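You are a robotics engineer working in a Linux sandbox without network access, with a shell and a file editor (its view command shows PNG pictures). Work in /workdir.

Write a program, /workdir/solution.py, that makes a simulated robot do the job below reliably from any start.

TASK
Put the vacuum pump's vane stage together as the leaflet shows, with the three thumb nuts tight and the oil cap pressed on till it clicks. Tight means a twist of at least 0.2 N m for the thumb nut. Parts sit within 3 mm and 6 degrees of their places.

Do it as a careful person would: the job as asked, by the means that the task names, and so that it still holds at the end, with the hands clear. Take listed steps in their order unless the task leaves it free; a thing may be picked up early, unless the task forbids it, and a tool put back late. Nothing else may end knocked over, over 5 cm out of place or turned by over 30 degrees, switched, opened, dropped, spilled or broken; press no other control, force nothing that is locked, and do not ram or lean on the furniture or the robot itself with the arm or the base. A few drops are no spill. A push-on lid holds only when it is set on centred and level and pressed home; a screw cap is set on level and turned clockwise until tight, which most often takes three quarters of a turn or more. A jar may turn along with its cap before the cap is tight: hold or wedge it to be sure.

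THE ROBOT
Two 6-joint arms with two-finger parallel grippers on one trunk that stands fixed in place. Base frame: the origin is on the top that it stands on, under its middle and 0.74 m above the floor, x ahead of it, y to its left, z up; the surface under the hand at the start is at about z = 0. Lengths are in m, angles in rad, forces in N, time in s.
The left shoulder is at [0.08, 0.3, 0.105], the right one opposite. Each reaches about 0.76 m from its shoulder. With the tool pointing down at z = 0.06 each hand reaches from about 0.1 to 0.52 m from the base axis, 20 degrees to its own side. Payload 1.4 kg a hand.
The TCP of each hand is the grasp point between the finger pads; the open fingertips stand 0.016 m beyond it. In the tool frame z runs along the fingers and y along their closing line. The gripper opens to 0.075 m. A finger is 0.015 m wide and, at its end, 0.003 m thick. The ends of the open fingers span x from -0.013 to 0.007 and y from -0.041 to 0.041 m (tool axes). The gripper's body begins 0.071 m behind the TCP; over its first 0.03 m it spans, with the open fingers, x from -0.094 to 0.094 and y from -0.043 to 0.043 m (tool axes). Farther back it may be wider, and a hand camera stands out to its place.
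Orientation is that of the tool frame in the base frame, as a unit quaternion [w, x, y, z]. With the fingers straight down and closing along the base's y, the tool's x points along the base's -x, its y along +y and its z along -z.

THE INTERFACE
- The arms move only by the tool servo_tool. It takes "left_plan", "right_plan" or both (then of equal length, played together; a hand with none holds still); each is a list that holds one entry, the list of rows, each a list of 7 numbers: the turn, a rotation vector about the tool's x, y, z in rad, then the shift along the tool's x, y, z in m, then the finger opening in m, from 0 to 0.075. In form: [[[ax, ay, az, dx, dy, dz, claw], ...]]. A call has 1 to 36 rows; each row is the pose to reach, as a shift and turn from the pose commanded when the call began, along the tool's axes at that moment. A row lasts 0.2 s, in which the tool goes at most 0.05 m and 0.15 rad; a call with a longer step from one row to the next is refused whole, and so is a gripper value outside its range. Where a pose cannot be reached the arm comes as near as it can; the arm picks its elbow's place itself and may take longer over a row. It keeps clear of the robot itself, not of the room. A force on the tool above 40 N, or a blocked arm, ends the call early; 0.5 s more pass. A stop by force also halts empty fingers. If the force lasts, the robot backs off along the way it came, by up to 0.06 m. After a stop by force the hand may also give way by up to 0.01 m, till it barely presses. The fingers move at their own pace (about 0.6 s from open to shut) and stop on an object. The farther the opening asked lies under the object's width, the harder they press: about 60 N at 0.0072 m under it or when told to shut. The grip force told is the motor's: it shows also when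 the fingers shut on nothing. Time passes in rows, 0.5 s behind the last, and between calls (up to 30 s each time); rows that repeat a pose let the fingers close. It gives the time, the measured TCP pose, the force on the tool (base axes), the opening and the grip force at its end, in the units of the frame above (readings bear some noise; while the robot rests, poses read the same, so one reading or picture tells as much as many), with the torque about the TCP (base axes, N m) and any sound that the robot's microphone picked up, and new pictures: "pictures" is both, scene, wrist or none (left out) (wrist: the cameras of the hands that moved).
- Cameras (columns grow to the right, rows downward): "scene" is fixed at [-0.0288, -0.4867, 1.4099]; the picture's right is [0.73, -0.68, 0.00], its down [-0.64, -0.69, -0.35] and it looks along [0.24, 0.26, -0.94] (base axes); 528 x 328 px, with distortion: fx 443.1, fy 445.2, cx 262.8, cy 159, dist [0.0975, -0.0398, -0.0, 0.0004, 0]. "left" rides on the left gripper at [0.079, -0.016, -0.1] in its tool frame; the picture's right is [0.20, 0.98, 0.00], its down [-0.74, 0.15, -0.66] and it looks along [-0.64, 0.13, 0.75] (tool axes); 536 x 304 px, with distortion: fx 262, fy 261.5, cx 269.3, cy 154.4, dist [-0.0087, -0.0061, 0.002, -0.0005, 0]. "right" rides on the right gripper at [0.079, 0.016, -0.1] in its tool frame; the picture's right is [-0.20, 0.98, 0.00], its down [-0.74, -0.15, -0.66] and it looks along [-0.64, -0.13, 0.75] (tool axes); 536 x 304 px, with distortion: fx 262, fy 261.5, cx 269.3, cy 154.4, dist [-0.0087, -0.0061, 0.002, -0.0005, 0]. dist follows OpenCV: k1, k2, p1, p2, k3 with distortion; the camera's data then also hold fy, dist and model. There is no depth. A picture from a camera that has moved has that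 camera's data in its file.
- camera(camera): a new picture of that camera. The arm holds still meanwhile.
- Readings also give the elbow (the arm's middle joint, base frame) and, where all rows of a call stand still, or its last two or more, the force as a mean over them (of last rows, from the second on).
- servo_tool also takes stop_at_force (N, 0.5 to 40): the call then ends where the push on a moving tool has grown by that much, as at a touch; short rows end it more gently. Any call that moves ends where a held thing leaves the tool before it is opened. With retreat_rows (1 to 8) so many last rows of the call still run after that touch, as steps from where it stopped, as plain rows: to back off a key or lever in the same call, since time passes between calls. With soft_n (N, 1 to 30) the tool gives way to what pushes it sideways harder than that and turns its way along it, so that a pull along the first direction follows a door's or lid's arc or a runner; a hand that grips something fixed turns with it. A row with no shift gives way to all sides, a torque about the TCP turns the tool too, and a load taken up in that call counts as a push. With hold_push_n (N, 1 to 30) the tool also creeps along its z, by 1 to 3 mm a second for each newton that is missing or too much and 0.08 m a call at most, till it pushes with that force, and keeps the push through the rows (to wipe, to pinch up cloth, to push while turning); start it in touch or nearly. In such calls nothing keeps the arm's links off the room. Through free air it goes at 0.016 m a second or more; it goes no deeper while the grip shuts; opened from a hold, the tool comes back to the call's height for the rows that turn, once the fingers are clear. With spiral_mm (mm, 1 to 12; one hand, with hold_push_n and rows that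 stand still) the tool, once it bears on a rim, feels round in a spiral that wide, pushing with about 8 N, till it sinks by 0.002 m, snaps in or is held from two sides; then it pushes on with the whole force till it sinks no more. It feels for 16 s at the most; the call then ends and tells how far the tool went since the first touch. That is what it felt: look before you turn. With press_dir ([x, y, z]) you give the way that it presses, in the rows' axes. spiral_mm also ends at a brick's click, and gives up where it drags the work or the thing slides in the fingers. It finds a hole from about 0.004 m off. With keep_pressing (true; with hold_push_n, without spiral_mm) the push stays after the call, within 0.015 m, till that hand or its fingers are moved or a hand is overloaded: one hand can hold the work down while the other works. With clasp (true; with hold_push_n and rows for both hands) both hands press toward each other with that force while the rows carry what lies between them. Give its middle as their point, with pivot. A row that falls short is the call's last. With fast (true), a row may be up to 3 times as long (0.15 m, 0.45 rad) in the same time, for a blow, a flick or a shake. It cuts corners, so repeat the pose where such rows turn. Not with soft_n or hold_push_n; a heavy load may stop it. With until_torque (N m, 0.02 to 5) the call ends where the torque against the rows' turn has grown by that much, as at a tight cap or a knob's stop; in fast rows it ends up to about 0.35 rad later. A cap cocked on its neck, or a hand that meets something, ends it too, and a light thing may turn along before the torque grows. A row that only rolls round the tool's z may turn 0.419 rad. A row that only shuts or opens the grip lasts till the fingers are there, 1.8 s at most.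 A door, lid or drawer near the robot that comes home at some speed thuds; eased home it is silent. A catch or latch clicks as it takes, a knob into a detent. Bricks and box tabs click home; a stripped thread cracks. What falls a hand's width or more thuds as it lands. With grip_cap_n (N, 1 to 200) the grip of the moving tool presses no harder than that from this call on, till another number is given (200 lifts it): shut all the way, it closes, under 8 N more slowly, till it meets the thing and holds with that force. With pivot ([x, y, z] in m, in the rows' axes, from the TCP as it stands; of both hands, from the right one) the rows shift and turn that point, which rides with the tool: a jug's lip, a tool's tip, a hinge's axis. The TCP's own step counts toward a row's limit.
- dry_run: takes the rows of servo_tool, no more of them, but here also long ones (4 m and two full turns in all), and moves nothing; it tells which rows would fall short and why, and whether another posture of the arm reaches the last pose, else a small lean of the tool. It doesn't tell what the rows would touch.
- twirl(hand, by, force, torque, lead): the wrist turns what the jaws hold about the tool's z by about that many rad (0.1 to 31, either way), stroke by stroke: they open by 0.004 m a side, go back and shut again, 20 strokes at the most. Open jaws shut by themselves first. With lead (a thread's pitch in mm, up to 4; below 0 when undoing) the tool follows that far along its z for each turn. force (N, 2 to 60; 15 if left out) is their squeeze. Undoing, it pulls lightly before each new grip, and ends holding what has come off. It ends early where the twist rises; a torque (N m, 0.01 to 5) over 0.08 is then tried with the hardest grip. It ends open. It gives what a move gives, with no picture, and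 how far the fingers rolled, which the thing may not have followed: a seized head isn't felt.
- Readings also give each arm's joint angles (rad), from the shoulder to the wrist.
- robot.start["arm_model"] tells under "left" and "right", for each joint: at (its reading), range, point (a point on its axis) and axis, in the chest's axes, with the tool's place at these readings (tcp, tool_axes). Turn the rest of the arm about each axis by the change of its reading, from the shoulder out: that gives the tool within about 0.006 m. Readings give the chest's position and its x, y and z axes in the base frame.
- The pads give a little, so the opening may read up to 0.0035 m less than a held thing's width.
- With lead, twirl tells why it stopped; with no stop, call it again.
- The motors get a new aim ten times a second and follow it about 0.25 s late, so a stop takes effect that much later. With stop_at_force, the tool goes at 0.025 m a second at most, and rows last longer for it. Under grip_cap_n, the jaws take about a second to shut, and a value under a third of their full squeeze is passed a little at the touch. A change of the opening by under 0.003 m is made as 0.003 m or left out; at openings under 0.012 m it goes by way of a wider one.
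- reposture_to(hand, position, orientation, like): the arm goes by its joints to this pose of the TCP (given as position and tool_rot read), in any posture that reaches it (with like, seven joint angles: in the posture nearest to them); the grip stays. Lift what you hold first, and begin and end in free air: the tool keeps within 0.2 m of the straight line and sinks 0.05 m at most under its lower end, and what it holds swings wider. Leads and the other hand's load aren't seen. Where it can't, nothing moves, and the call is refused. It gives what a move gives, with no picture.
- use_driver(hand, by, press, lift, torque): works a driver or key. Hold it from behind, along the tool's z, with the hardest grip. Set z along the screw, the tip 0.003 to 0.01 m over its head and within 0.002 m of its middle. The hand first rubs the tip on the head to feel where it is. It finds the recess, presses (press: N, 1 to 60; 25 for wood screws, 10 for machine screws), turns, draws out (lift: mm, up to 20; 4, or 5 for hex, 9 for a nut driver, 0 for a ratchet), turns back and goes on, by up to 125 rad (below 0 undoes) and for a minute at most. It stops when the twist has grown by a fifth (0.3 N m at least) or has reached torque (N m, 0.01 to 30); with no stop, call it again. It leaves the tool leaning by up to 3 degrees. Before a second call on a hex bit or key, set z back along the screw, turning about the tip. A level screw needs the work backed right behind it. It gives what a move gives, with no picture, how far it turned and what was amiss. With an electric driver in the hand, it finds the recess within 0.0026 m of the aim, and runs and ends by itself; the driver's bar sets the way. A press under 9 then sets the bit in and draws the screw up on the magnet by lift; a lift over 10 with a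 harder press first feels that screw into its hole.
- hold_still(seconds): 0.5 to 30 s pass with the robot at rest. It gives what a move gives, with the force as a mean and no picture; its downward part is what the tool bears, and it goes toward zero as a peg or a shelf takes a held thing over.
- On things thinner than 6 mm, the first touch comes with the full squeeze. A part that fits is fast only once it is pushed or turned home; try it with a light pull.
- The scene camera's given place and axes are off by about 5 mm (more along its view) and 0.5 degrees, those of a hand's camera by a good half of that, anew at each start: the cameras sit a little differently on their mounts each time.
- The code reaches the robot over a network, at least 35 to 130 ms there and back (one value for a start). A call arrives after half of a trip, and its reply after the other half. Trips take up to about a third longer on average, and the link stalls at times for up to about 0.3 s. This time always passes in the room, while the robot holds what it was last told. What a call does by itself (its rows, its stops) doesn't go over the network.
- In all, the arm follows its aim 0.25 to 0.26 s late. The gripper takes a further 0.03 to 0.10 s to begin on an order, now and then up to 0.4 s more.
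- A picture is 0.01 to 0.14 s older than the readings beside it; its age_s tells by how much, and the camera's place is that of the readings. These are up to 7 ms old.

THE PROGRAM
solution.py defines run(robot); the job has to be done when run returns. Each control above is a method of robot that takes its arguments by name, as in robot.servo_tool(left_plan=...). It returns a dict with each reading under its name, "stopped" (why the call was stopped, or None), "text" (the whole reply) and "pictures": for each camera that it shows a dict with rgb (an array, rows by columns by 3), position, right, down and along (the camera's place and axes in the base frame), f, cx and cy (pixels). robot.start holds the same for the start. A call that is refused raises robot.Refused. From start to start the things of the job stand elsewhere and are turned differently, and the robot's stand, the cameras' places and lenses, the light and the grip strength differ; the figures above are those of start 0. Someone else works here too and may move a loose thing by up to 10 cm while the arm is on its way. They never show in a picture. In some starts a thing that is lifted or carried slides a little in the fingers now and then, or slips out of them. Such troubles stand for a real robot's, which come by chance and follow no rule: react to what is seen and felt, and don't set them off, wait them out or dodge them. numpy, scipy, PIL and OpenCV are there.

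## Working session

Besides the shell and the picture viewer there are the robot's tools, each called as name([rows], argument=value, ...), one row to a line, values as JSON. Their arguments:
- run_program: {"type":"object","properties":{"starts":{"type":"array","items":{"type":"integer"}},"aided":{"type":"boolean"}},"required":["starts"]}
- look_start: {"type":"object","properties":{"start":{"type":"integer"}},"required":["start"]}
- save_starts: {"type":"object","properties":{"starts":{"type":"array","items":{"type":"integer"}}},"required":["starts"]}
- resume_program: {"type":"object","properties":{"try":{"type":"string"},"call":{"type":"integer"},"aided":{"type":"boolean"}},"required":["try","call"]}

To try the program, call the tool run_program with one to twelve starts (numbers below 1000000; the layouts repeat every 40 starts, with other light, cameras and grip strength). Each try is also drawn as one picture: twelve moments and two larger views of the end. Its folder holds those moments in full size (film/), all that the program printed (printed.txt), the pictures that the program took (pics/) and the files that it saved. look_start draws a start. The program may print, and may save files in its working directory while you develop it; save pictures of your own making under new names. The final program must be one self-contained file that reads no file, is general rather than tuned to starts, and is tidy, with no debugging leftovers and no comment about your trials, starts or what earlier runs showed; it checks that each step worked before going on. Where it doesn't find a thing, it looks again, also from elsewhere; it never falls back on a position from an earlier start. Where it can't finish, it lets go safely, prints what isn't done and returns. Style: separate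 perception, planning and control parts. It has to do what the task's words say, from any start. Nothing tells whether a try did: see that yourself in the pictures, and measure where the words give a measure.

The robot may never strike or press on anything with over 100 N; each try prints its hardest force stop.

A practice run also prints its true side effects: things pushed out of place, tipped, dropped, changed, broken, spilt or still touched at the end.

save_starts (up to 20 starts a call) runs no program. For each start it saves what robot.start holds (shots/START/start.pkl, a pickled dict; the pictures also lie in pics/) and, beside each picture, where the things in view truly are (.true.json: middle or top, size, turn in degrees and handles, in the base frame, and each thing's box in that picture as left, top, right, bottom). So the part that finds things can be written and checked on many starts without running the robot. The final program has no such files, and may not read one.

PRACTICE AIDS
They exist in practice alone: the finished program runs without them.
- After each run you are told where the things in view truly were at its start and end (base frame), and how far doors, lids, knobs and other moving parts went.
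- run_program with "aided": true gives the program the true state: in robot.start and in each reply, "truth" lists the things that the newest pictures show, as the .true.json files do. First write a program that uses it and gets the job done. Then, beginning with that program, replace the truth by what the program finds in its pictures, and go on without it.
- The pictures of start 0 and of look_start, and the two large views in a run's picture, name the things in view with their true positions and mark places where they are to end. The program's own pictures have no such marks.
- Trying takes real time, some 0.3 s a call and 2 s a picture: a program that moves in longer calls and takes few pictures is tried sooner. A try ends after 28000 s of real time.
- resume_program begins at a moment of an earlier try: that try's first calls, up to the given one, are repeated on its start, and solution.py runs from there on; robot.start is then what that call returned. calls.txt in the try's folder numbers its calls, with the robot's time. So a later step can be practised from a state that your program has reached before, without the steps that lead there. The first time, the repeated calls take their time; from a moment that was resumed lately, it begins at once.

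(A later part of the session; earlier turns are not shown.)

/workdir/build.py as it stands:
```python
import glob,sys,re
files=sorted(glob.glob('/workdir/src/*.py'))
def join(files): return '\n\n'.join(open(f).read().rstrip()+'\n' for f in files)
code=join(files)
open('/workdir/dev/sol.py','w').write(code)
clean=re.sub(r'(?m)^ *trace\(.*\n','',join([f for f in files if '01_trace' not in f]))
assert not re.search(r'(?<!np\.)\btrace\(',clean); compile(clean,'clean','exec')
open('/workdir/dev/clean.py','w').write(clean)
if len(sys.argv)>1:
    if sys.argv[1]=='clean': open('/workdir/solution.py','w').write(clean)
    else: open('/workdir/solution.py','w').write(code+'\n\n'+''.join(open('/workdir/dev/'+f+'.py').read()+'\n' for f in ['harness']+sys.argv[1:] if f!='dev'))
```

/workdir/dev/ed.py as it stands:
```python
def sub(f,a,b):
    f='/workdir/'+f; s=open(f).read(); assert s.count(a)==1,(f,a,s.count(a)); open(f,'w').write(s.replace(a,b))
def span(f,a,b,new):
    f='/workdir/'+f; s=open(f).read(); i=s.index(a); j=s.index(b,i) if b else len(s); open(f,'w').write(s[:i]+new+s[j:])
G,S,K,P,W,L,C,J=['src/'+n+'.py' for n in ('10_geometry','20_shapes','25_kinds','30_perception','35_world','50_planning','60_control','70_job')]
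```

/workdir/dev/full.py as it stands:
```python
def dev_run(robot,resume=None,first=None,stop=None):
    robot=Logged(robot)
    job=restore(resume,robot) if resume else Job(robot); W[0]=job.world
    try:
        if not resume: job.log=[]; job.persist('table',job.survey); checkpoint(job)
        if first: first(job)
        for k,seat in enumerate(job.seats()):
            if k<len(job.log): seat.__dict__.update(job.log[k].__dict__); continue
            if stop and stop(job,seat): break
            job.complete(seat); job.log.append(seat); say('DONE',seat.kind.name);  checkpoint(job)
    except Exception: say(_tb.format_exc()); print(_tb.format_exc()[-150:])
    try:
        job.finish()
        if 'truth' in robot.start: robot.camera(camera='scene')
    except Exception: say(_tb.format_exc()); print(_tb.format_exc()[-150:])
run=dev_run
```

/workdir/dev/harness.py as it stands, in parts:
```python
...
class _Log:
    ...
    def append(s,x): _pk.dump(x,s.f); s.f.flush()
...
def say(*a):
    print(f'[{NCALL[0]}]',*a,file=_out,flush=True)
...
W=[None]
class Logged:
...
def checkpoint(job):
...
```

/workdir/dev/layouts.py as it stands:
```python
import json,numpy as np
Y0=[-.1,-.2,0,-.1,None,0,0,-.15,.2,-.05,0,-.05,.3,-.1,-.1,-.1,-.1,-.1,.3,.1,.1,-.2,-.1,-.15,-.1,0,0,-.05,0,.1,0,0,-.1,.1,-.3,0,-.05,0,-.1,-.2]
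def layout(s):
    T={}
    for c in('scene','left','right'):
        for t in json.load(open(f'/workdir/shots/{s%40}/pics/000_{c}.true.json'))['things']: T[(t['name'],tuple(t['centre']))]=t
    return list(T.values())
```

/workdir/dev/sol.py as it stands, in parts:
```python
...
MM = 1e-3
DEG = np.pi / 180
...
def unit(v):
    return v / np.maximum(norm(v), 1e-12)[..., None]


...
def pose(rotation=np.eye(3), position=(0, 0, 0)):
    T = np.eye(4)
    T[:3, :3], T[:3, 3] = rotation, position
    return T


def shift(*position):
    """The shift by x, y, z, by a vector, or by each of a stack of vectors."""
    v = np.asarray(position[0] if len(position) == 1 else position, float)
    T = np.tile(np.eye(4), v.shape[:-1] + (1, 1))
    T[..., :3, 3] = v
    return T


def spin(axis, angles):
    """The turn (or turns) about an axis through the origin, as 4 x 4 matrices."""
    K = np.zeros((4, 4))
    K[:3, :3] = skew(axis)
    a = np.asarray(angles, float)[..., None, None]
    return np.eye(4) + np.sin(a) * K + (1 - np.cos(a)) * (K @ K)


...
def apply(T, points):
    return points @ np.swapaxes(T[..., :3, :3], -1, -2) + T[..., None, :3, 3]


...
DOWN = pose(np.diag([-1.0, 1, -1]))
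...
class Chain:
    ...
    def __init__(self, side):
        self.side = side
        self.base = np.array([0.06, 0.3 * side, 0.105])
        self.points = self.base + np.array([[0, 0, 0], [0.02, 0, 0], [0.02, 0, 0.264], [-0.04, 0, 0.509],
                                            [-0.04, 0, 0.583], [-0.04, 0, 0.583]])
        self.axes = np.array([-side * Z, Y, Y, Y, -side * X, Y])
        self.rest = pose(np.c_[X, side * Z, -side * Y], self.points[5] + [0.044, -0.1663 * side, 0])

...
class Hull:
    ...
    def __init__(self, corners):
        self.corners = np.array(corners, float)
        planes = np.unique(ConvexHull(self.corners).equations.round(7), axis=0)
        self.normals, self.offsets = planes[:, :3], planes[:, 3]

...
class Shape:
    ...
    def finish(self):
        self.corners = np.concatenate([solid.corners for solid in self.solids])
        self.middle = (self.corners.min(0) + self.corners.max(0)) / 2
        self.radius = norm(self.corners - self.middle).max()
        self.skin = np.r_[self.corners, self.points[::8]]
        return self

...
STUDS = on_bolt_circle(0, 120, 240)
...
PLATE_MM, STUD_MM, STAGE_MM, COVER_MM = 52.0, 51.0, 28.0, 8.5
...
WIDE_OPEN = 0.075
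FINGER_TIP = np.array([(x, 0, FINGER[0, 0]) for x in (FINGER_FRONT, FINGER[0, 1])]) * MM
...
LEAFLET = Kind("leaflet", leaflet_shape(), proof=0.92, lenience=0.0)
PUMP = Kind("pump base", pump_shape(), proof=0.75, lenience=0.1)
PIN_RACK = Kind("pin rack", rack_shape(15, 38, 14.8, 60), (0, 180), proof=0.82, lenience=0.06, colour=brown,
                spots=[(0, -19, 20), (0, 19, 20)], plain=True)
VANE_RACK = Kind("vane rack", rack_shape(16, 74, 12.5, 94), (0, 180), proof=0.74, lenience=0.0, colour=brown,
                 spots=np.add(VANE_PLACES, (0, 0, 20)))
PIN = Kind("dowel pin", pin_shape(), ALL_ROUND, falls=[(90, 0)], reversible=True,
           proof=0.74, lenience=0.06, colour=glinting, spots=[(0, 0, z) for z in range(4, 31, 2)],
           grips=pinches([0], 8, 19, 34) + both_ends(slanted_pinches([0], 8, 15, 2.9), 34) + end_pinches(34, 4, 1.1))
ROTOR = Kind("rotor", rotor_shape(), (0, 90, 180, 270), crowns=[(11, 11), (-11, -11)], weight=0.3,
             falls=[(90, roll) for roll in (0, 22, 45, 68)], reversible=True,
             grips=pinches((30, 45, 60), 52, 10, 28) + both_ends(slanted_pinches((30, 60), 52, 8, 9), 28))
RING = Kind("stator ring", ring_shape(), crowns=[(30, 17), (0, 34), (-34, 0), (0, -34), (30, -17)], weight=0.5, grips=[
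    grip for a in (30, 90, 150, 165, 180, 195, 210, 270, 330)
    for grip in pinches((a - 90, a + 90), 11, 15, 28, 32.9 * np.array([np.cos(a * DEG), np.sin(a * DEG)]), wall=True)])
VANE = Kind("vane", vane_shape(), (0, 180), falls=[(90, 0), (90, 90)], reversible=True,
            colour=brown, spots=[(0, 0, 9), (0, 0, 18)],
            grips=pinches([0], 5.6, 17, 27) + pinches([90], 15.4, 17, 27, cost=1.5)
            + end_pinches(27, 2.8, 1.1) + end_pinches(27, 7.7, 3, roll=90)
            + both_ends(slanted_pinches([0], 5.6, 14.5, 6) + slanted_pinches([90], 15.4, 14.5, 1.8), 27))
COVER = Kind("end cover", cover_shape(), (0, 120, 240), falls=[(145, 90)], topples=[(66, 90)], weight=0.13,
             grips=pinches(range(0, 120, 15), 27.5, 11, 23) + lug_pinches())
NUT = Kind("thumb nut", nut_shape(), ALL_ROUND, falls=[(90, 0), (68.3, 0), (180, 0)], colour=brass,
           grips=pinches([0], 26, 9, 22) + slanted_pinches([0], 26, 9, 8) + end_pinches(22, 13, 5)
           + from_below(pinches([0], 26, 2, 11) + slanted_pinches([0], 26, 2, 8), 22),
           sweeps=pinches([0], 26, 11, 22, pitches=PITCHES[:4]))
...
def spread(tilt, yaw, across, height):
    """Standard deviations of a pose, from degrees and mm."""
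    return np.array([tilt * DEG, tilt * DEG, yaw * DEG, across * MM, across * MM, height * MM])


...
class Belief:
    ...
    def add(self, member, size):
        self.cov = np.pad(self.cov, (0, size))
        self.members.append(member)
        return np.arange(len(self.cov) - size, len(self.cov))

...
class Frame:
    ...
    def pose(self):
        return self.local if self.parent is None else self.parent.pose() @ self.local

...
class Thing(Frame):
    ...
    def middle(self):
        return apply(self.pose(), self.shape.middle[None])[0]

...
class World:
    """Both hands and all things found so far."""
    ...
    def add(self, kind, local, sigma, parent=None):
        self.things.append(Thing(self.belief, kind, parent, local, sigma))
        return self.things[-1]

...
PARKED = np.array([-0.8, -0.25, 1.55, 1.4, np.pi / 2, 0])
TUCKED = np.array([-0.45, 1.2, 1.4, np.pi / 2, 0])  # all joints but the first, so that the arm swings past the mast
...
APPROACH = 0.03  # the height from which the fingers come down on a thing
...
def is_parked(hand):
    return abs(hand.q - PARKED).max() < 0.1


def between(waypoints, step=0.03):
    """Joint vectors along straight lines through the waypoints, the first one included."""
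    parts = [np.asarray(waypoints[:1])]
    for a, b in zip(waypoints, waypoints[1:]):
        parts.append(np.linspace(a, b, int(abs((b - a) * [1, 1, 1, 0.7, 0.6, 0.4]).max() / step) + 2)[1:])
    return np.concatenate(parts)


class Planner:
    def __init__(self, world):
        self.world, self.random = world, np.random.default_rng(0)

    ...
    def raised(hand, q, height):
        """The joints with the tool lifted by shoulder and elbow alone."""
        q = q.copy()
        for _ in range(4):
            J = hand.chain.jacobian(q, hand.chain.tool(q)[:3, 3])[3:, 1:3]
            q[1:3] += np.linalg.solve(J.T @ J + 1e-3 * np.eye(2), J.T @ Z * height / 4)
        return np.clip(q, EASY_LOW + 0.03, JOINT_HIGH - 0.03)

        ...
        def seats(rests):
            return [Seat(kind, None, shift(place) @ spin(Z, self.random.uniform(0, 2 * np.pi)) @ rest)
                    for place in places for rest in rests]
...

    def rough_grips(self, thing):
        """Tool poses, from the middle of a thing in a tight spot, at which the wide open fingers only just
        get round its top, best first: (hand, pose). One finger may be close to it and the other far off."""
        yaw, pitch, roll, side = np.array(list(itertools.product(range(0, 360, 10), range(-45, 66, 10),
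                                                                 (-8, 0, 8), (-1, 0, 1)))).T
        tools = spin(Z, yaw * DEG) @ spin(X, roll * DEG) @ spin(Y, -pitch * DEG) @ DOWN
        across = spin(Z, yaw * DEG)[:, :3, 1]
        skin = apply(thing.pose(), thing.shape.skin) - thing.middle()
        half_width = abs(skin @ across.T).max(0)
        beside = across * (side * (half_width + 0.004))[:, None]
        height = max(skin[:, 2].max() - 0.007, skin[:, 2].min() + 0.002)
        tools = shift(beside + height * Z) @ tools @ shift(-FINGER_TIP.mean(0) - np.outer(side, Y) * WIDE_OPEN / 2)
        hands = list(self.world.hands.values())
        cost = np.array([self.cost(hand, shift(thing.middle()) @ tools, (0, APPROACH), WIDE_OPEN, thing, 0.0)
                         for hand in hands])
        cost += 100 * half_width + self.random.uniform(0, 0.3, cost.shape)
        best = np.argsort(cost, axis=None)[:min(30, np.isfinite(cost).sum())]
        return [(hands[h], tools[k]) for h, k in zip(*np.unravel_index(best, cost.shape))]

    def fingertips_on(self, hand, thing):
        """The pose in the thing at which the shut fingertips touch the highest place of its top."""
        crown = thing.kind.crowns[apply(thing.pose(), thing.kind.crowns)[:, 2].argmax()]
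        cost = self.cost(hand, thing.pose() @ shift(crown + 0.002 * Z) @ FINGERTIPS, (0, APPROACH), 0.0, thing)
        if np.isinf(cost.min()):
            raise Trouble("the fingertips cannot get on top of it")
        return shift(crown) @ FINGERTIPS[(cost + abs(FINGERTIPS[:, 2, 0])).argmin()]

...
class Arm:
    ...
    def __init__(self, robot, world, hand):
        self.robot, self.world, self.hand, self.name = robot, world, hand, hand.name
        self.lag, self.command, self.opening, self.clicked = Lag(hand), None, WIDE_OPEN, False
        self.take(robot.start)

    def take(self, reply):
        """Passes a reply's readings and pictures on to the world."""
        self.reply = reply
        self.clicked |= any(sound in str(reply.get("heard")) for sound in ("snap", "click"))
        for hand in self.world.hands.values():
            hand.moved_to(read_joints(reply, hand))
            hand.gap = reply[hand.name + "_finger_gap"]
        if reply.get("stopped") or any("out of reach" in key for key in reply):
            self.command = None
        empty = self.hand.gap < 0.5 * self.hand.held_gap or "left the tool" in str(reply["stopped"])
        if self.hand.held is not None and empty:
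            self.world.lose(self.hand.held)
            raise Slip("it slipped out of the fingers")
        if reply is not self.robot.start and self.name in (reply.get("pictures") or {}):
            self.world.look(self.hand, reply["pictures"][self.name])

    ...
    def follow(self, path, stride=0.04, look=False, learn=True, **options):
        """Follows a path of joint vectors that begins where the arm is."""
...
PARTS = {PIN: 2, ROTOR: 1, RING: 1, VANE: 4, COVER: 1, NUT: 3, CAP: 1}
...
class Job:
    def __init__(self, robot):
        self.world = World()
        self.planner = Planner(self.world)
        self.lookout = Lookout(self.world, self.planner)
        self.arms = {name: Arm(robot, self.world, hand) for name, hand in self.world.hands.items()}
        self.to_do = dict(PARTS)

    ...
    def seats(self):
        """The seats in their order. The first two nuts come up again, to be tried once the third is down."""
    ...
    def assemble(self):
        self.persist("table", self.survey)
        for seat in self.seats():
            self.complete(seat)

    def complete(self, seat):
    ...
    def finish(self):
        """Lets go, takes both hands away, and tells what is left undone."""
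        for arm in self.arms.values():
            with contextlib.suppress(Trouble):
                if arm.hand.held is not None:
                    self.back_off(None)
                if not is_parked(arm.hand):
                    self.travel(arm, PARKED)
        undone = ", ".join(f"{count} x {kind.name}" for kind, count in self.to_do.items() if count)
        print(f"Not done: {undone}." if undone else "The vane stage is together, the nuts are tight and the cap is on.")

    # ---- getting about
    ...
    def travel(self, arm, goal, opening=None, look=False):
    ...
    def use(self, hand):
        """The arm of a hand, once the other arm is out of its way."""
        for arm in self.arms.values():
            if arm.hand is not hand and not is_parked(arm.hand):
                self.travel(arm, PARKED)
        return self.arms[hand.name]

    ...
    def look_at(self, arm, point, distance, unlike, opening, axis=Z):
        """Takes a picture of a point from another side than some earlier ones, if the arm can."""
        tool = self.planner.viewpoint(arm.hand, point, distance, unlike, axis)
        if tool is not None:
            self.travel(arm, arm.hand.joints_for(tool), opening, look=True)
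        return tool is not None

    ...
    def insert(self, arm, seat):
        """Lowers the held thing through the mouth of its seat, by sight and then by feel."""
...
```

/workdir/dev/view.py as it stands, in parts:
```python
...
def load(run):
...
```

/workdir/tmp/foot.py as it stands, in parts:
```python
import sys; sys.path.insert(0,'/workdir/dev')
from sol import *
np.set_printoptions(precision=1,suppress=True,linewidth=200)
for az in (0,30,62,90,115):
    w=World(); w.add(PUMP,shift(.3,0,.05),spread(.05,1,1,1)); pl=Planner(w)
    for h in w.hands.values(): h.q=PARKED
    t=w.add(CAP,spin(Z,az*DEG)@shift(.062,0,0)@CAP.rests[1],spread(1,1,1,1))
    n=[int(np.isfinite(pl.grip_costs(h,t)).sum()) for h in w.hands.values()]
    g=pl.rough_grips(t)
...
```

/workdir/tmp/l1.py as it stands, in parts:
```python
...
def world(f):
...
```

```bash
cd /workdir && python - <<'E'
import sys,os; sys.path.insert(0,'dev')
from ed import *
span(L,'    def rough_grips','    def fingertips_on','''    def rough_grips(self, thing):
        """Tool poses, from the middle of a thing in a tight spot, at which the wide open fingers only just
        get round its top, best first: (hand, pose). One finger may be close to it and the other far off,
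        and both may stop a little short of its middle."""
        yaw, pitch, roll = self.random.uniform([0, -48, -8], [360, 65, 8], (6000, 3)).T * DEG
        side, short = self.random.integers(-1, 2, len(yaw)), self.random.choice([0, 0.003, 0.006], len(yaw))
        tools = spin(Z, yaw) @ spin(X, roll) @ spin(Y, -pitch) @ DOWN
        along, across = spin(Z, yaw)[:, :3, 0], spin(Z, yaw)[:, :3, 1]
        skin = apply(thing.pose(), thing.shape.skin) - thing.middle()
        half_width, short = abs(skin @ across.T).max(0), np.minimum(short, 0.55 * abs(skin @ along.T).max(0))
        beside = across * (side * (half_width + 0.004))[:, None] - along * (short * np.sign(pitch))[:, None]
        height = max(skin[:, 2].max() - 0.007, skin[:, 2].min() + 0.002)
        tools = shift(beside + height * Z) @ tools @ shift(-FINGER_TIP.mean(0) - np.outer(side, Y) * WIDE_OPEN / 2)
        hands = list(self.world.hands.values())
        cost = np.array([self.cost(hand, shift(thing.middle()) @ tools, (0, APPROACH), WIDE_OPEN, thing, 0.0)
                         for hand in hands])
        cost += 100 * (half_width + short) + self.random.uniform(0, 0.3, cost.shape)
        best = np.argsort(cost, axis=None)[:min(30, np.isfinite(cost).sum())]
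        return [(hands[h], tools[k]) for h, k in zip(*np.unravel_index(best, cost.shape))]

''')
E
python build.py; cat >> tmp/foot.py <<'E'
    print('   tips', [ (apply(T,FINGER_TIP).mean(0)[:2]@unit(t.middle()[:2])/MM).round() for h,T in g[:8]])
E
OMP_NUM_THREADS=1 python tmp/foot.py | sed 's/np.float64//g'; cat tmp/mc.txt; grep -n "" runs/051_start315/calls.txt | sed -n 590,640p | awk '{printf "%s:%s:%s ", $1,$2,substr($4,1,1)}' | sed 's/[0-9]*:\([0-9]*:[0-9.]*:\)/\1/g'
```

```text
0 proper [6, 6] rough 30 [('r', 3, -34, 19), ('r', 0, -39, 22), ('r', 0, -39, 19), ('r', 159, 47, 19), ('l', -160, 46, 16), ('l', 3, -34, 20), ('l', 0, -39, 22), ('r', -5, -33, 19), ('r', 173, 43, 17), ('l', 2, -37, 17), ('l', 0, -39, 19), ('r', 159, 42, 16)]
   tips [(3.0), (3.0), (0.0), (-5.0), (-7.0), (3.0), (3.0), (3.0)]
30 proper [7, 1] rough 30 [('l', -145, 49, 21), ('l', 32, -34, 18), ('l', -144, 48, 16), ('l', -153, 45, 23), ('l', -170, 46, 16), ('l', -142, 46, 15), ('l', -140, 46, 19), ('l', 35, -36, 22), ('l', -172, 43, 15), ('l', 23, -39, 18), ('l', -132, 46, 20), ('l', 32, -34, 19)]
   tips [(3.0), (-0.0), (0.0), (6.0), (-7.0), (0.0), (2.0), (6.0)]
62 proper [0, 0] rough 30 [('l', -136, 50, 21), ('l', -137, 43, 13), ('l', 38, -34, 18), ('l', -137, 42, 14), ('l', 41, -33, 14), ('l', -148, 49, 12), ('l', -127, 42, 11), ('l', -148, 45, 12), ('l', -134, 50, 12), ('l', 36, -38, 16), ('l', -127, 45, 11), ('l', 39, -31, 12)]
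   tips [(-2.0), (-7.0), (-3.0), (-5.0), (-5.0), (-8.0), (-1.0), (-6.0)]
90 proper [0, 0] rough 30 [('l', -68, 42, 11), ('l', 116, -33, 15), ('l', 116, -38, 14), ('l', 112, -41, 21), ('l', -68, 40, 12), ('l', -63, 50, 18), ('l', 114, -33, 12), ('l', -67, 40, 12), ('l', 119, -39, 15), ('l', 115, -31, 14), ('l', 117, -40, 11), ('l', 121, -31, 8)]
   tips [(-9.0), (-4.0), (-6.0), (-2.0), (-3.0), (-4.0), (-9.0), (-3.0)]
115 proper [7, 0] rough 30 [('l', -64, 42, 19), ('l', -67, 48, 19), ('l', 119, -38, 17), ('l', 114, -39, 19), ('l', -51, 44, 19), ('l', 112, -38, 18), ('l', 121, -34, 18), ('l', -45, 47, 18), ('l', -49, 48, 15), ('l', -60, 50, 22), ('l', -52, 49, 17), ('l', -63, 50, 18)]
   tips [(3.0), (-0.0), (0.0), (-0.0), (1.0), (0.0), (3.0), (-4.0)]
a
590:1452.9:s 591:1454.4:r 592:1462.1:s 593:1465.1:s 594:1466.1:r 595:1467.7:s 596:1475.8:s 597:1478.6:s 598:1479.7:r 599:1487.5:s 600:1490.7:s 601:1500.8:r 602:1500.9:d 603:1501.4:d 604:1509.9:s 605:1513.9:s 606:1515.0:r 607:1515.1:d 608:1516.0:r 609:1520.4:s 610:1521.5:r 611:1529.3:s 612:1532.3:s 613:1533.4:r 614:1541.2:s 615:1544.0:s 616:1552.8:r 617:1552.9:d 618:1557.6:s 619:1557.9:d 620:1558.1:d 621:1558.9:r 622:1559.0:d 623:1559.4:d 624:1566.0:s 625:1566.9:r 626:1568.9:s 627:1569.8:s 628:1570.8:s 629:1571.8:s 630:1572.7:s 631:1573.7:s 632:1574.6:s 633:1576.8:s 634:1578.8:s 635:1580.0:s 636:1580.9:r 637:1583.9:s 638:1584.9:r 639:1586.9:s 640:1593.3:s 
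```

```bash
cd /workdir; ps aux --sort=-%cpu | head -5 | cut -c1-170; ls tmp/surveys/*.pkl | wc -l
```

```text
USER       PID %CPU %MEM    VSZ   RSS TTY      STAT START   TIME COMMAND
root         1  0.4  0.3  65616 13724 ?        S<Ll 16:43   0:55 /process_api --firecracker-init --addr 0.0.0.0:2024 --max-ws-buffer-size 32768 --block-local-connections 
43
```

```bash
cd /workdir && sleep 575; cat tmp/mc.txt
```

```text
a
```

```bash
cd /workdir && cat > dev/capres.py <<'E'
def run(robot):
    robot=Logged(robot); job=Job(robot); w=W[0]=job.world
    try:
        for arm in job.arms.values():
            if not is_parked(arm.hand): arm.follow(between([arm.hand.q, job.planner.raised(arm.hand, arm.hand.q, 0.1), TUCK(arm), PARKED]), look=True)
        pump=w.add(PUMP,shift(.3,0,.05),spread(.05,.5,3,.3)); w.add(LEAFLET,shift(.579,-.196,0)@spin(Z,5*DEG),spread(.05,1,3,.3))
        w.add(PIN_RACK,shift(.38,.31,0),spread(.05,1,3,.3)); w.add(VANE_RACK,shift(.23,-.24,0),spread(.05,1,3,.3))
        far=lambda k,n:[w.add(k,shift(0,0,.001),spread(1,1,1,1),pump) for _ in range(n)]
        T=far(PIN,2)+far(ROTOR,1)+far(RING,1)+far(VANE,4)+[w.add(COVER,shift(0,0,STAGE_MM*MM),spread(.5,.5,.5,.5),pump)]
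        T+=[w.add(NUT,shift(x*MM,y*MM,(STAGE_MM+COVER_MM)*MM),spread(.5,.5,.5,.5),pump) for x,y in STUDS]
        for t in T: t.fitted=True
        for t in T:
            if t.kind in (PIN,ROTOR,VANE): t.local=shift(0,0,-.035)
        for arm in job.arms.values():
            job.use(arm.hand); eyes=[]
            for d in (.38,.3,.25):
                job.look_at(arm,pump.middle(),d,eyes,WIDE_OPEN); eyes.append(arm.hand.camera.pose()[:3,3])
        w.lost_near=np.array([.05,.08,.005]); checkpoint(job)
        job.complete(list(job.seats())[-1])
    except Exception: say(_tb.format_exc()); print(_tb.format_exc()[-300:])
    job.finish(); robot.camera(camera='scene')
def TUCK(arm): return np.r_[arm.hand.q[0],TUCKED]
E
sleep 560; cat tmp/mc.txt
```

```text
a
```

```bash
cd /workdir; ps aux --sort=-%cpu | head -3 | cut -c1-70; sleep 420; cat tmp/mc.txt
```

```text
USER       PID %CPU %MEM    VSZ   RSS TTY      STAT START   TIME COMMA
a
129 worst q50,90,99,100 [18.  32.  62.2 67. ] leaflet [14.  29.  63.8 68. ] things 13.6 misfits [65 51  9  4]
('027_23', 3, {'leaflet': 17, 'stator ring': 21, 'rotor': 12, 'pump base': 17, 'end cover': 27, 'pin rack': 15, 'vane rack': 17}, [np.int64(3), 15], 17)
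('049_211', 2, {'leaflet': 66, 'rotor': 12, 'pump base': 32, 'end cover': 60, 'vane rack': 30, 'stator ring': 63}, [np.int64(1), 19], 13)
('049_211', 3, {'leaflet': 58, 'rotor': 10, 'pump base': 27, 'end cover': 55, 'vane rack': 27, 'stator ring': 53}, [np.int64(1), 19], 13)
('049_214', 2, {'leaflet': 17, 'stator ring': 28, 'rotor': 20, 'pump base': 13, 'end cover': 8, 'vane rack': 8, 'pin rack': 24}, [np.int64(3), 14], 17)
('049_217', 1, {'leaflet': 7, 'stator ring': 6, 'pin rack': 7, 'rotor': 6}, [np.int64(3), 16], 10)
('050_211', 2, {'leaflet': 68, 'rotor': 13, 'pump base': 34, 'end cover': 62, 'vane rack': 31, 'stator ring': 67}, [np.int64(1), 17], 13)
('050_211', 3, {'leaflet': 51, 'rotor': 9, 'pump base': 23, 'end cover': 47, 'vane rack': 26, 'stator ring': 43}, [np.int64(2), 17], 14)
('051_313', 1, {'leaflet': 14, 'end cover': 4, 'vane rack': 11, 'pump base': 8}, [np.int64(3), 14], 12)
('051_318', 3, {'leaflet': 51, 'stator ring': 43, 'rotor': 46, 'pump base': 32, 'end cover': 31, 'vane rack': 19, 'pin rack': 60}, [np.int64(2), 12], 17)
('051_321', 2, {'rotor': 52, 'pump base': 29, 'end cover': 30, 'stator ring': 58, 'pin rack': 52}, [np.int64(1), 15], 11)
b
```

```bash
cd /workdir && pkill -f "for v in a b c d" ; pkill -f dev/mc.py; sleep 1; pkill -f dev/mc.py; sleep 1; pkill -f dev/mc.py; sleep 1; ps aux | grep mc.py | head -3 | cut -c1-150; export OMP_NUM_THREADS=1 OPENBLAS_NUM_THREADS=1; MOST=7 python dev/mc.py sol_d 1 4 > tmp/mc_d.txt 2>&1; cat tmp/mc_d.txt
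```

```text
agent     5438  0.0  0.0   4320  2676 ?        S    20:39   0:00 grep mc.py
Still running in the background as job /tmp/bash_jobs.1000/8552eabd8670 (pid 5416).
```

```bash
cd /workdir; cat tmp/mc_d.txt
```

```text
129 worst q50,90,99,100 [15.  33.  37.7 55. ] leaflet [12.  27.  30.7 33. ] things 13.66 misfits [80 43  6]
('051_315', 1, {'pump base': 10, 'rotor': 15, 'stator ring': 22, 'pin rack': 15, 'leaflet': 7, 'end cover': 12, 'vane rack': 55}, [np.int64(2), 11], 17)
```

```bash
cd /workdir && export OMP_NUM_THREADS=1; python dev/mc.py sol_d one 051_315 1 | cut -c1-125; python - <<'E'
import pickle
for r in pickle.load(open('/workdir/tmp/mc_sol_d.pkl','rb')):
    if r[3][0]>=2: print(r[0],r[1],max(r[2].values()),end='; ')
E
```

```text
7l found pump base 0.8 656 [293.6   4.7  51.5] [-0.  0.  1.] 1
7l found rotor 0.81 324 [534.6 246.6  14. ] [-0. -0.  1.] 44
7l found thumb nut 0.83 90 [170.6 -13.8  11. ] [0. 0. 1.] 0
7l found oil cap 0.78 88 [ 97.7 161.3   8. ] [ 0. -0.  1.] 0
11l      see pump base sup 0.79 len  992 chi   0.5 [ 0.4 -0.2 -0.1 -3.1 -0.6 -3.4]
11l      see rotor     sup 0.78 len  312 chi   0.2 [-0.   0.  -0.1 -1.7 -0.5 -0.3]
11l      see thumb nut sup 0.80 len  108 chi   0.2 [-0.  -0.1 -0.1 -0.4  0.5 -0.7]
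11l      see oil cap   sup 0.67 len   90 chi   0.2 [-0.   0.   0.   0.4 -0.8 -0.2]
11l found stator ring 0.81 700 [286.  195.5  14. ] [ 0. -0.  1.] -27
14l      see stator ri sup 0.74 len  714 chi   2.8 [-0.   0.3  0.1  0.3  1.1 -2.4]
14l      see rotor     sup 0.77 len  234 chi   1.7 [ 0.2  0.2  0.3 -0.   0.6 -1.9]
14l found pin rack 0.92 204 [364.8 312.3   7.4] [-0. -0.  1.] 1
17l      see pump base sup 0.89 len  366 chi   8.2 [-0.5 -0.5 -0.3  0.4  1.1  5.3]
17l      see thumb nut sup 0.74 len   86 chi   1.1 [ 0.   0.  -0.1 -0.3  1.5 -0.2]
17l      see oil cap   sup 0.66 len   90 chi   2.2 [ 0.1 -0.  -0.  -0.   1.7  0.2]
17l found leaflet 0.96 342 [ 573.4 -193.2  132.5] [-0. -0.  1.] 6
17l found end cover 0.73 440 [ 375.8 -181.5   15.5] [-0.  0.  1.] 26
23r      see pump base sup 0.31 len  388 chi  10.1 [  1.2   4.   -2.1 -32.   -2.8   2.5]
23r      see end cover sup 0.43 len  568 chi  15.9 [ 5.7 -2.3 -2.1 25.8 55.7 53.1]
23r found vane rack 0.76 282 [ 216.5 -186.2    6.3] [0. 0. 1.] 1
23r found thumb nut 0.76 110 [ 410.6 -297.    11. ] [-0. -0.  1.] 0
23r found thumb nut 0.69 108 [ 301.7 -288.3   11. ] [-0. -0.  1.] 0
('051_315', 1, {'pump base': 10, 'rotor': 15, 'stator ring': 22, 'pin rack': 15, 'leaflet': 7, 'end cover': 12, 'vane rack': 
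027_23 1 32; 027_23 3 30; 039_64 1 30; 051_315 1 55; 051_318 3 13; 051_319 3 37; 
```

```bash
cd /workdir && sed -n 420,600p src/70_job.py; cat src/00_head.py
```

```text
                           spread(0.05, 3 + abs(yaw) / DEG, 2, 0.2))
        arm.open_by(0.012)
        arm.rise(APPROACH, look=True)

    def check(self, arm, seat):
        """Makes sure that a thing is in its seat, and presses it home if it stands proud."""
        thing, eyes = seat.thing, []
        while not self.shows_in_seat(thing, seat):
            if len(eyes) == 2:
                self.world.lose(thing)
                raise Trouble("it is not in its place")
            self.inspect(arm, thing, eyes)
            eyes.append(arm.hand.camera.pose()[:3, 3])
        offset = seat.offset(thing)
        if norm(offset[3:5]) > 1.5 * HOME or norm(offset[:3]) > 5 * DEG:
            raise Trouble("it sits askew")
        if thing.kind is CAP and not arm.clicked:
            self.tamp(arm, thing, seat)
            if not arm.clicked:
                raise Trouble("it has not clicked")
        elif thing.kind is not NUT and offset[5] > (HOME / 2 if thing.kind is PIN else HOME):
            if abs(self.tamp(arm, thing, seat)) > HOME + 1.5 * MM:
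                raise Trouble("it does not go home")

    def shows_in_seat(self, thing, seat):
        """Whether the newest picture shows it. Of a vane that is home, only a brown patch in the slot shows."""
        if thing.kind is not VANE or thing.seen and seat.offset(thing)[5] > 0.007:
            return thing.seen
        thing.put(seat.parent, seat.local, spread(1, 1, 0.6, 0.5))
        return self.world.shows_colour(thing, VANE.crowns)

    def tamp(self, arm, thing, seat):
        """Presses on a thing with the shut fingertips. Returns the height over the seat at which they feel it."""
        hand = arm.hand
        tips = self.planner.fingertips_on(hand, thing)
        self.travel(arm, hand.joints_for(shift(0, 0, APPROACH) @ thing.pose() @ tips), 0.0, look=True)
        self.close_in(arm, lambda: thing.pose() @ shift(0, 0, 0.004) @ tips, 1.5 * MM)
        arm.move(seat.pose() @ tips, learn=False)
        arm.press(seat.push or 10)
        height = (hand.pose() - seat.pose() @ tips)[2, 3]
        trace("tamped", height / MM)
        if height > -2 * HOME:  # else they have slid off it
            thing.put(seat.parent, seat.local @ shift(0, 0, max(height, 0.0)), spread(1, 1, 0.6, 1))
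        arm.rise(APPROACH, look=True)
        return height

    # ---- the nuts

    def screw_down(self, seat):
        """Turns a nut clockwise, stroke by stroke, till it is down and withstands twice the least twist,
        or till the fingers have slid round it for more than a turn under one and a half times that."""
        nut, slid = seat.thing, 0.0
        hand, grips = self.planner.stroke(nut, seat)
        arm, sweep, free_turn = self.use(hand), len(grips) * NUT_STEP, 0.0 if seat.done else THREAD
        self.get_bearings(arm, seat.parent, hand.joints_for(seat.pose() @ grips[0]))
        self.travel(arm, hand.joints_for(seat.pose(APPROACH) @ grips[0]), NUT_OPENING, look=True)
        for turned in np.arange(0, free_turn + 6 * np.pi, sweep):
            self.close_in(arm, lambda: seat.pose() @ grips[0], 2.5 * MM)
            arm.shut_on(NUT.widths[0])
            path = np.r_[[hand.q], hand.joints_for(seat.pose() @ grips[1:])]
            withstood = arm.wring(path, 2.1 * TIGHT, briskly=turned < free_turn)
            slid += sweep * (withstood > 1.5 * TIGHT)
            arm.rest(NUT_OPENING, rows=3)
            self.world.belief.loosen(nut.slot, spread(0, 0, 0, 0.7))
            way_back = path[norm(path - hand.q).argmin():0:-1]
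            arm.follow(np.r_[[hand.q], way_back, [hand.joints_for(seat.pose() @ grips[0])]], look=True)
            trace("offset", seat, nut, f"stroke {withstood:.2f}")
            if seat.offset(nut)[5] < HOME and (withstood >= 2.1 * TIGHT or slid > 3 * np.pi):
                arm.rise(APPROACH)
                return
        raise Trouble("it does not come tight")


def run(robot):
    job = Job(robot)
    try:
        job.assemble()
    except (Impasse, robot.Refused) as reason:
        print(reason)
    job.finish()
"""Assembles the vane stage of a vacuum pump with two soft arms and their hand cameras.

The file has six parts: geometry and kinematics, the shapes of the things, perception,
planning, control, and the job itself. Lengths are in m unless a name says mm.
"""
import contextlib
import itertools

import cv2
import numpy as np
from scipy.spatial import ConvexHull
from scipy.spatial.transform import Rotation

MM = 1e-3
DEG = np.pi / 180
X, Y, Z = np.eye(3)


class Trouble(Exception):
    """A step did not work out."""


class Slip(Trouble):
    """A thing has left the fingers."""


class Impasse(Exception):
    """The job cannot be finished."""
```

```bash
cd /workdir && python - <<'E'
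import sys,os; sys.path.insert(0,'dev')
from ed import *
sub(J,'''    def __init__(self, robot):
        self.world = World()
        self.planner = Planner(self.world)
''','''    def __init__(self, robot, seed=0):
        self.world = World()
        self.planner = Planner(self.world, seed)
''')
sub(L,'''    def __init__(self, world):
        self.world, self.random = world, np.random.default_rng(0)''','''    def __init__(self, world, seed):
        self.world, self.random = world, np.random.default_rng(seed)''')
sub(J,'''        """Lets go, takes both hands away, and tells what is left undone."""''','''        """Lets go, and takes both hands away."""''')
sub(J,'''                    self.travel(arm, PARKED)
        undone =''','''                    self.travel(arm, PARKED)

    def report(self):
        undone =''')
span(J,'def run(robot):','','''def run(robot):
    """Does the job. If not even its first part goes in, the table may have been misread, and it begins afresh."""
    for seed in range(2):
        job = Job(robot, seed)
        try:
            job.assemble()
        except (Impasse, robot.Refused) as reason:
            print(reason)
        job.finish()
        if job.to_do != PARTS:
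            break
    job.report()
''')
sub(C,'self.take(robot.start)','self.take(robot.hold_still(seconds=0.5))')
sub(C,'if reply is not self.robot.start and self.name in (reply.get("pictures") or {}):','if self.name in (reply.get("pictures") or {}):')
sub('dev/full.py','        job.finish()\n','        job.finish(); job.report()\n')
sub('dev/capres.py','job.finish();','job.finish(); job.report();')
E
python build.py capres; grep -n "^58[0-9] \|^57[0-9] \|^56[0-9] " runs/051_start315/calls.txt | awk '{printf "%s:%s:%s ", $1,$2,substr($4,1,1)}' | sed 's/[0-9]*:\([0-9]*:[0-9.]*:\)/\1/g'
```

```text
560:1384.5:s 561:1385.9:s 562:1387.1:s 563:1388.9:s 564:1391.1:s 565:1397.4:s 566:1398.3:r 567:1402.1:s 568:1403.5:r 569:1407.3:s 570:1408.2:r 571:1408.3:d 572:1414.8:s 573:1415.7:r 574:1417.7:s 575:1418.6:r 576:1420.2:s 577:1421.9:s 578:1423.6:s 579:1425.6:s 580:1428.8:s 581:1429.6:r 582:1431.6:s 583:1433.6:s 584:1438.4:s 585:1439.3:r 586:1442.9:s 587:1444.2:r 588:1448.2:s 589:1449.3:r 
```

resume_program(try="051_start315", call=588, aided=true)

```text
start 315: the program ran to its end; ended at 1876 s after 159 calls; force stops 0; side effects: none; picture: runs/054_start315/film.png
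truly, at the start (base frame, m): dowel pin middle [0.38, 0.332, 0.021], turned -90.0 degrees; dowel pin middle [0.38, 0.288, 0.021], turned -90.0 degrees; slotted rotor middle [0.544, 0.236, 0.014], turned -137.0 degrees; stator ring middle [0.297, 0.193, 0.014], turned -118.0 degrees; vane middle [0.23, -0.183, 0.018], turned 0.0 degrees; vane middle [0.23, -0.221, 0.018], turned 0.0 degrees; vane middle [0.23, -0.259, 0.018], turned 0.0 degrees; vane middle [0.23, -0.297, 0.018], turned 0.0 degrees; end cover middle [0.374, -0.196, 0.016], turned 175.0 degrees; thumb nut middle [0.42, -0.347, 0.011], turned -107.0 degrees; thumb nut middle [0.176, -0.015, 0.011], turned -143.0 degrees; thumb nut middle [0.313, -0.34, 0.011], turned -82.0 degrees; oil cap middle [0.108, 0.161, 0.008], turned 164.0 degrees; leaflet middle [0.579, -0.196, 0.133], turned -85.0 degrees; oil can middle [0.66, 0.5, 0.093], turned -75.0 degrees; parts bin middle [0.62, -0.58, 0.063], turned -92.0 degrees
truly, at the end (base frame, m): stator ring middle [0.309, 0.0, 0.066], turned -90.0 degrees; end cover middle [0.295, -0.008, 0.095], turned 150.0 degrees; thumb nut middle [0.277, 0.041, 0.099], turned -134.0 degrees; thumb nut middle [0.347, 0.0, 0.099], turned 127.0 degrees; thumb nut middle [0.277, -0.041, 0.099], turned 29.0 degrees; oil cap middle [0.3, 0.0, 0.11], turned 61.0 degrees
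oil cap: there is no way to grip it
oil cap: it slipped out of the fingers
oil cap: the fingers do not get to it
oil cap: the fingers do not get to it
oil cap: the fingers do not get to it
Not done: 2 x dowel pin, 1 x rotor, 1 x stator ring, 4 x vane, 1 x end cover, 3 x thumb nut.
```

```bash
cd /workdir && grep -v "  see \|servo_tool\|reposture" runs/054_start315/trace.txt | cut -c1-135 | awk '/dry/{d++; next} {if(d) print "  ("d" dry)"; d=0; print}' | head -90
```

```text
[1]   hold_still right rows 0 t 1449.4 gap 0.0 F [0.6, 0.2, 0.2] M [0.02, 0.02, -0.03]  
[2]   hold_still right rows 0 t 1450.5 gap 0.0 F [-0.3, 0.7, -1.0] M [-0.02, -0.01, 0.0]  
[18] CHECKPOINT
[22] found oil cap 0.73 112 [24.1 53.8 11. ] [-1.    0.01 -0.  ] -90
[29] cap end -0.75 119 118
  (13 dry)
[50] TROUBLE there is no way to grip it
[54] cap end -0.68 20 47
  (1 dry)
[60] fish out oil cap right [24. 50. 11.] [-5.48  6.64 39.98  5.31  5.46 18.92]
[61] at grip [ 0.98  0.7  -4.31  6.72  2.05 21.19]
[63] at grip [ 0.79  0.48 -1.69  2.04  2.14 12.69]
[65] at grip [ 0.09 -0.01  0.55 -1.83 -0.82 -0.16]
[65] at grip [ 0.09 -0.01  0.55 -3.91 -0.13 14.68]
[66] at grip [ 0.   -0.07 -0.22 -1.44  0.26  1.74]
[67] at grip [-0.06 -0.03 -0.17 -0.33 -0.22 -0.37]
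[70] TROUBLE it slipped out of the fingers
[76] found oil cap 0.83 90 [-8.2 57.6  8. ] [ 0. -0. -1.] 89
[81] cap end -0.99 153 151
  (1 dry)
[82] grip oil cap left yaw -60 pitch 50 50 22 aside 0.0 open 38 room 1000 0.03
[83] at grip [-1.43  0.14 -0.05  1.18  6.18  3.03]
[83] at grip [-1.43  0.14 -0.05 24.2   6.64 22.25]
[85] at grip [-1.46  0.2  -0.03 24.16  6.57 22.35]
[87] at grip [-1.52  0.16 -0.07 24.03  6.64 22.52]
[89] at grip [-1.57  0.19 -0.07 23.94  6.73 22.63]
[89] TROUBLE the fingers do not get to it
[93] cap end 0.99 153 153
  (1 dry)
[95] grip oil cap left yaw 120 pitch -38 -38 22 aside 0.0 open 38 room 1000 0.03
[96] at grip [-2.    0.75 -0.65  2.42  8.22 -1.29]
[98] at grip [-1.93  0.58 -1.39  2.09  7.4  -0.99]
[98] at grip [ -1.93   0.58  -1.39 -16.13   8.64  22.81]
[100] at grip [ -2.03   0.7   -1.4  -15.93   8.88  22.51]
[102] at grip [ -2.2    0.7   -1.63 -15.76   9.42  22.39]
[104] at grip [ -2.28   0.68  -1.66 -15.76   9.53  22.18]
[104] TROUBLE the fingers do not get to it
[108] cap end 0.99 153 155
  (1 dry)
[109] grip oil cap left yaw 135 pitch -30 -30 22 aside 0.0 open 38 room 1000 0.03
[110] at grip [-1.6  -0.43 -0.72  0.28  4.31 21.36]
[112] at grip [-1.99 -0.18 -0.77  0.09  7.06  8.58]
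[114] at grip [-2.4   0.21 -1.08  1.06  8.5   6.2 ]
[116] at grip [-2.47  0.12 -1.12  0.97  8.75  6.2 ]
[118] at grip [-2.52  0.13 -1.16  0.99  8.85  6.16]
[118] TROUBLE the fingers do not get to it
[122] cap end 0.99 147 144
  (1 dry)
[124] fish out oil cap left [-9. 57.  8.] [-32.84  18.13 122.72  -5.79   8.38  14.18]
[125] at grip [-2.21  0.12 -1.14 -6.23 10.08 12.67]
[127] at grip [-0.02  0.34 -0.55  0.34 -1.34  0.39]
[127] at grip [-0.02  0.34 -0.55 -7.2  -1.54 13.36]
[128] at grip [-0.09 -0.22  0.25 -0.29  0.46 -0.44]
[133] presented [-0.3 -1.2  0. ] [ 2.1 -1.5 23.8]
[135] at 4 [ 0.1  0.  -0. ] [-0.3 -0.4  4.5]
[136] at -2 [ 0.  -0.3  0. ] [ 1.1 -0.2 -1.1]
[139] cap end 0.99 149 148
  (1 dry)
[140] grip oil cap left yaw -48 pitch 20 20 22 aside 0.0 open 38 room 12 0.03
[141] at grip [ 0.35 -0.29  0.39 -1.11 -0.52  2.6 ]
[141] at grip [ 0.35 -0.29  0.39  9.   -0.63 30.84]
[143] at grip [-0.26  0.13 -0.15  0.26  0.79  1.77]
[144] at grip [ 0.1  -0.03 -0.14 -0.24 -0.3   2.17]
[145] at grip [ 0.12  0.08  0.5   0.1  -0.33 -1.15]
[146] gap 20.6 22.0
[147] in hand [-0.96 -0.48 -2.43 -0.05  0.12 -0.93]
[148] presented [0.8 0.3 0. ] [-0.4 -2.8 20.1]
[150] at 12 [ 0.1  0.2 -0. ] [ 0.1 -1.4 10.2]
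[151] at 12 [ 0.5 -0.1  0. ] [ 0.5  0.1 12. ]
[152] at 1 [-0.6 -0.  -0. ] [ 0.2 -2.8  3.4]
[153] at 0 [-0.4 -0.1  0. ] [ 0.1 -2.9  0.8]
[155] pressed [-0.3  0.3 -0. ] [ 0.  -3.2 -2.1]
[157] left True [ 0.7  0.5 -0. ] [ 0.3 -0.5 -0.6]
[159]   camera right rows 0 t None gap None F None M None  {'taken': ''}
```

```bash
cd /workdir && python build.py clean && awk 'length>120' solution.py && wc -l solution.py && python -m pyflakes solution.py 2>&1 | head; ls runs | tail -3
```

```text
2434 solution.py
python3.13: No module named pyflakes
052_start321
053_start315
054_start315
```

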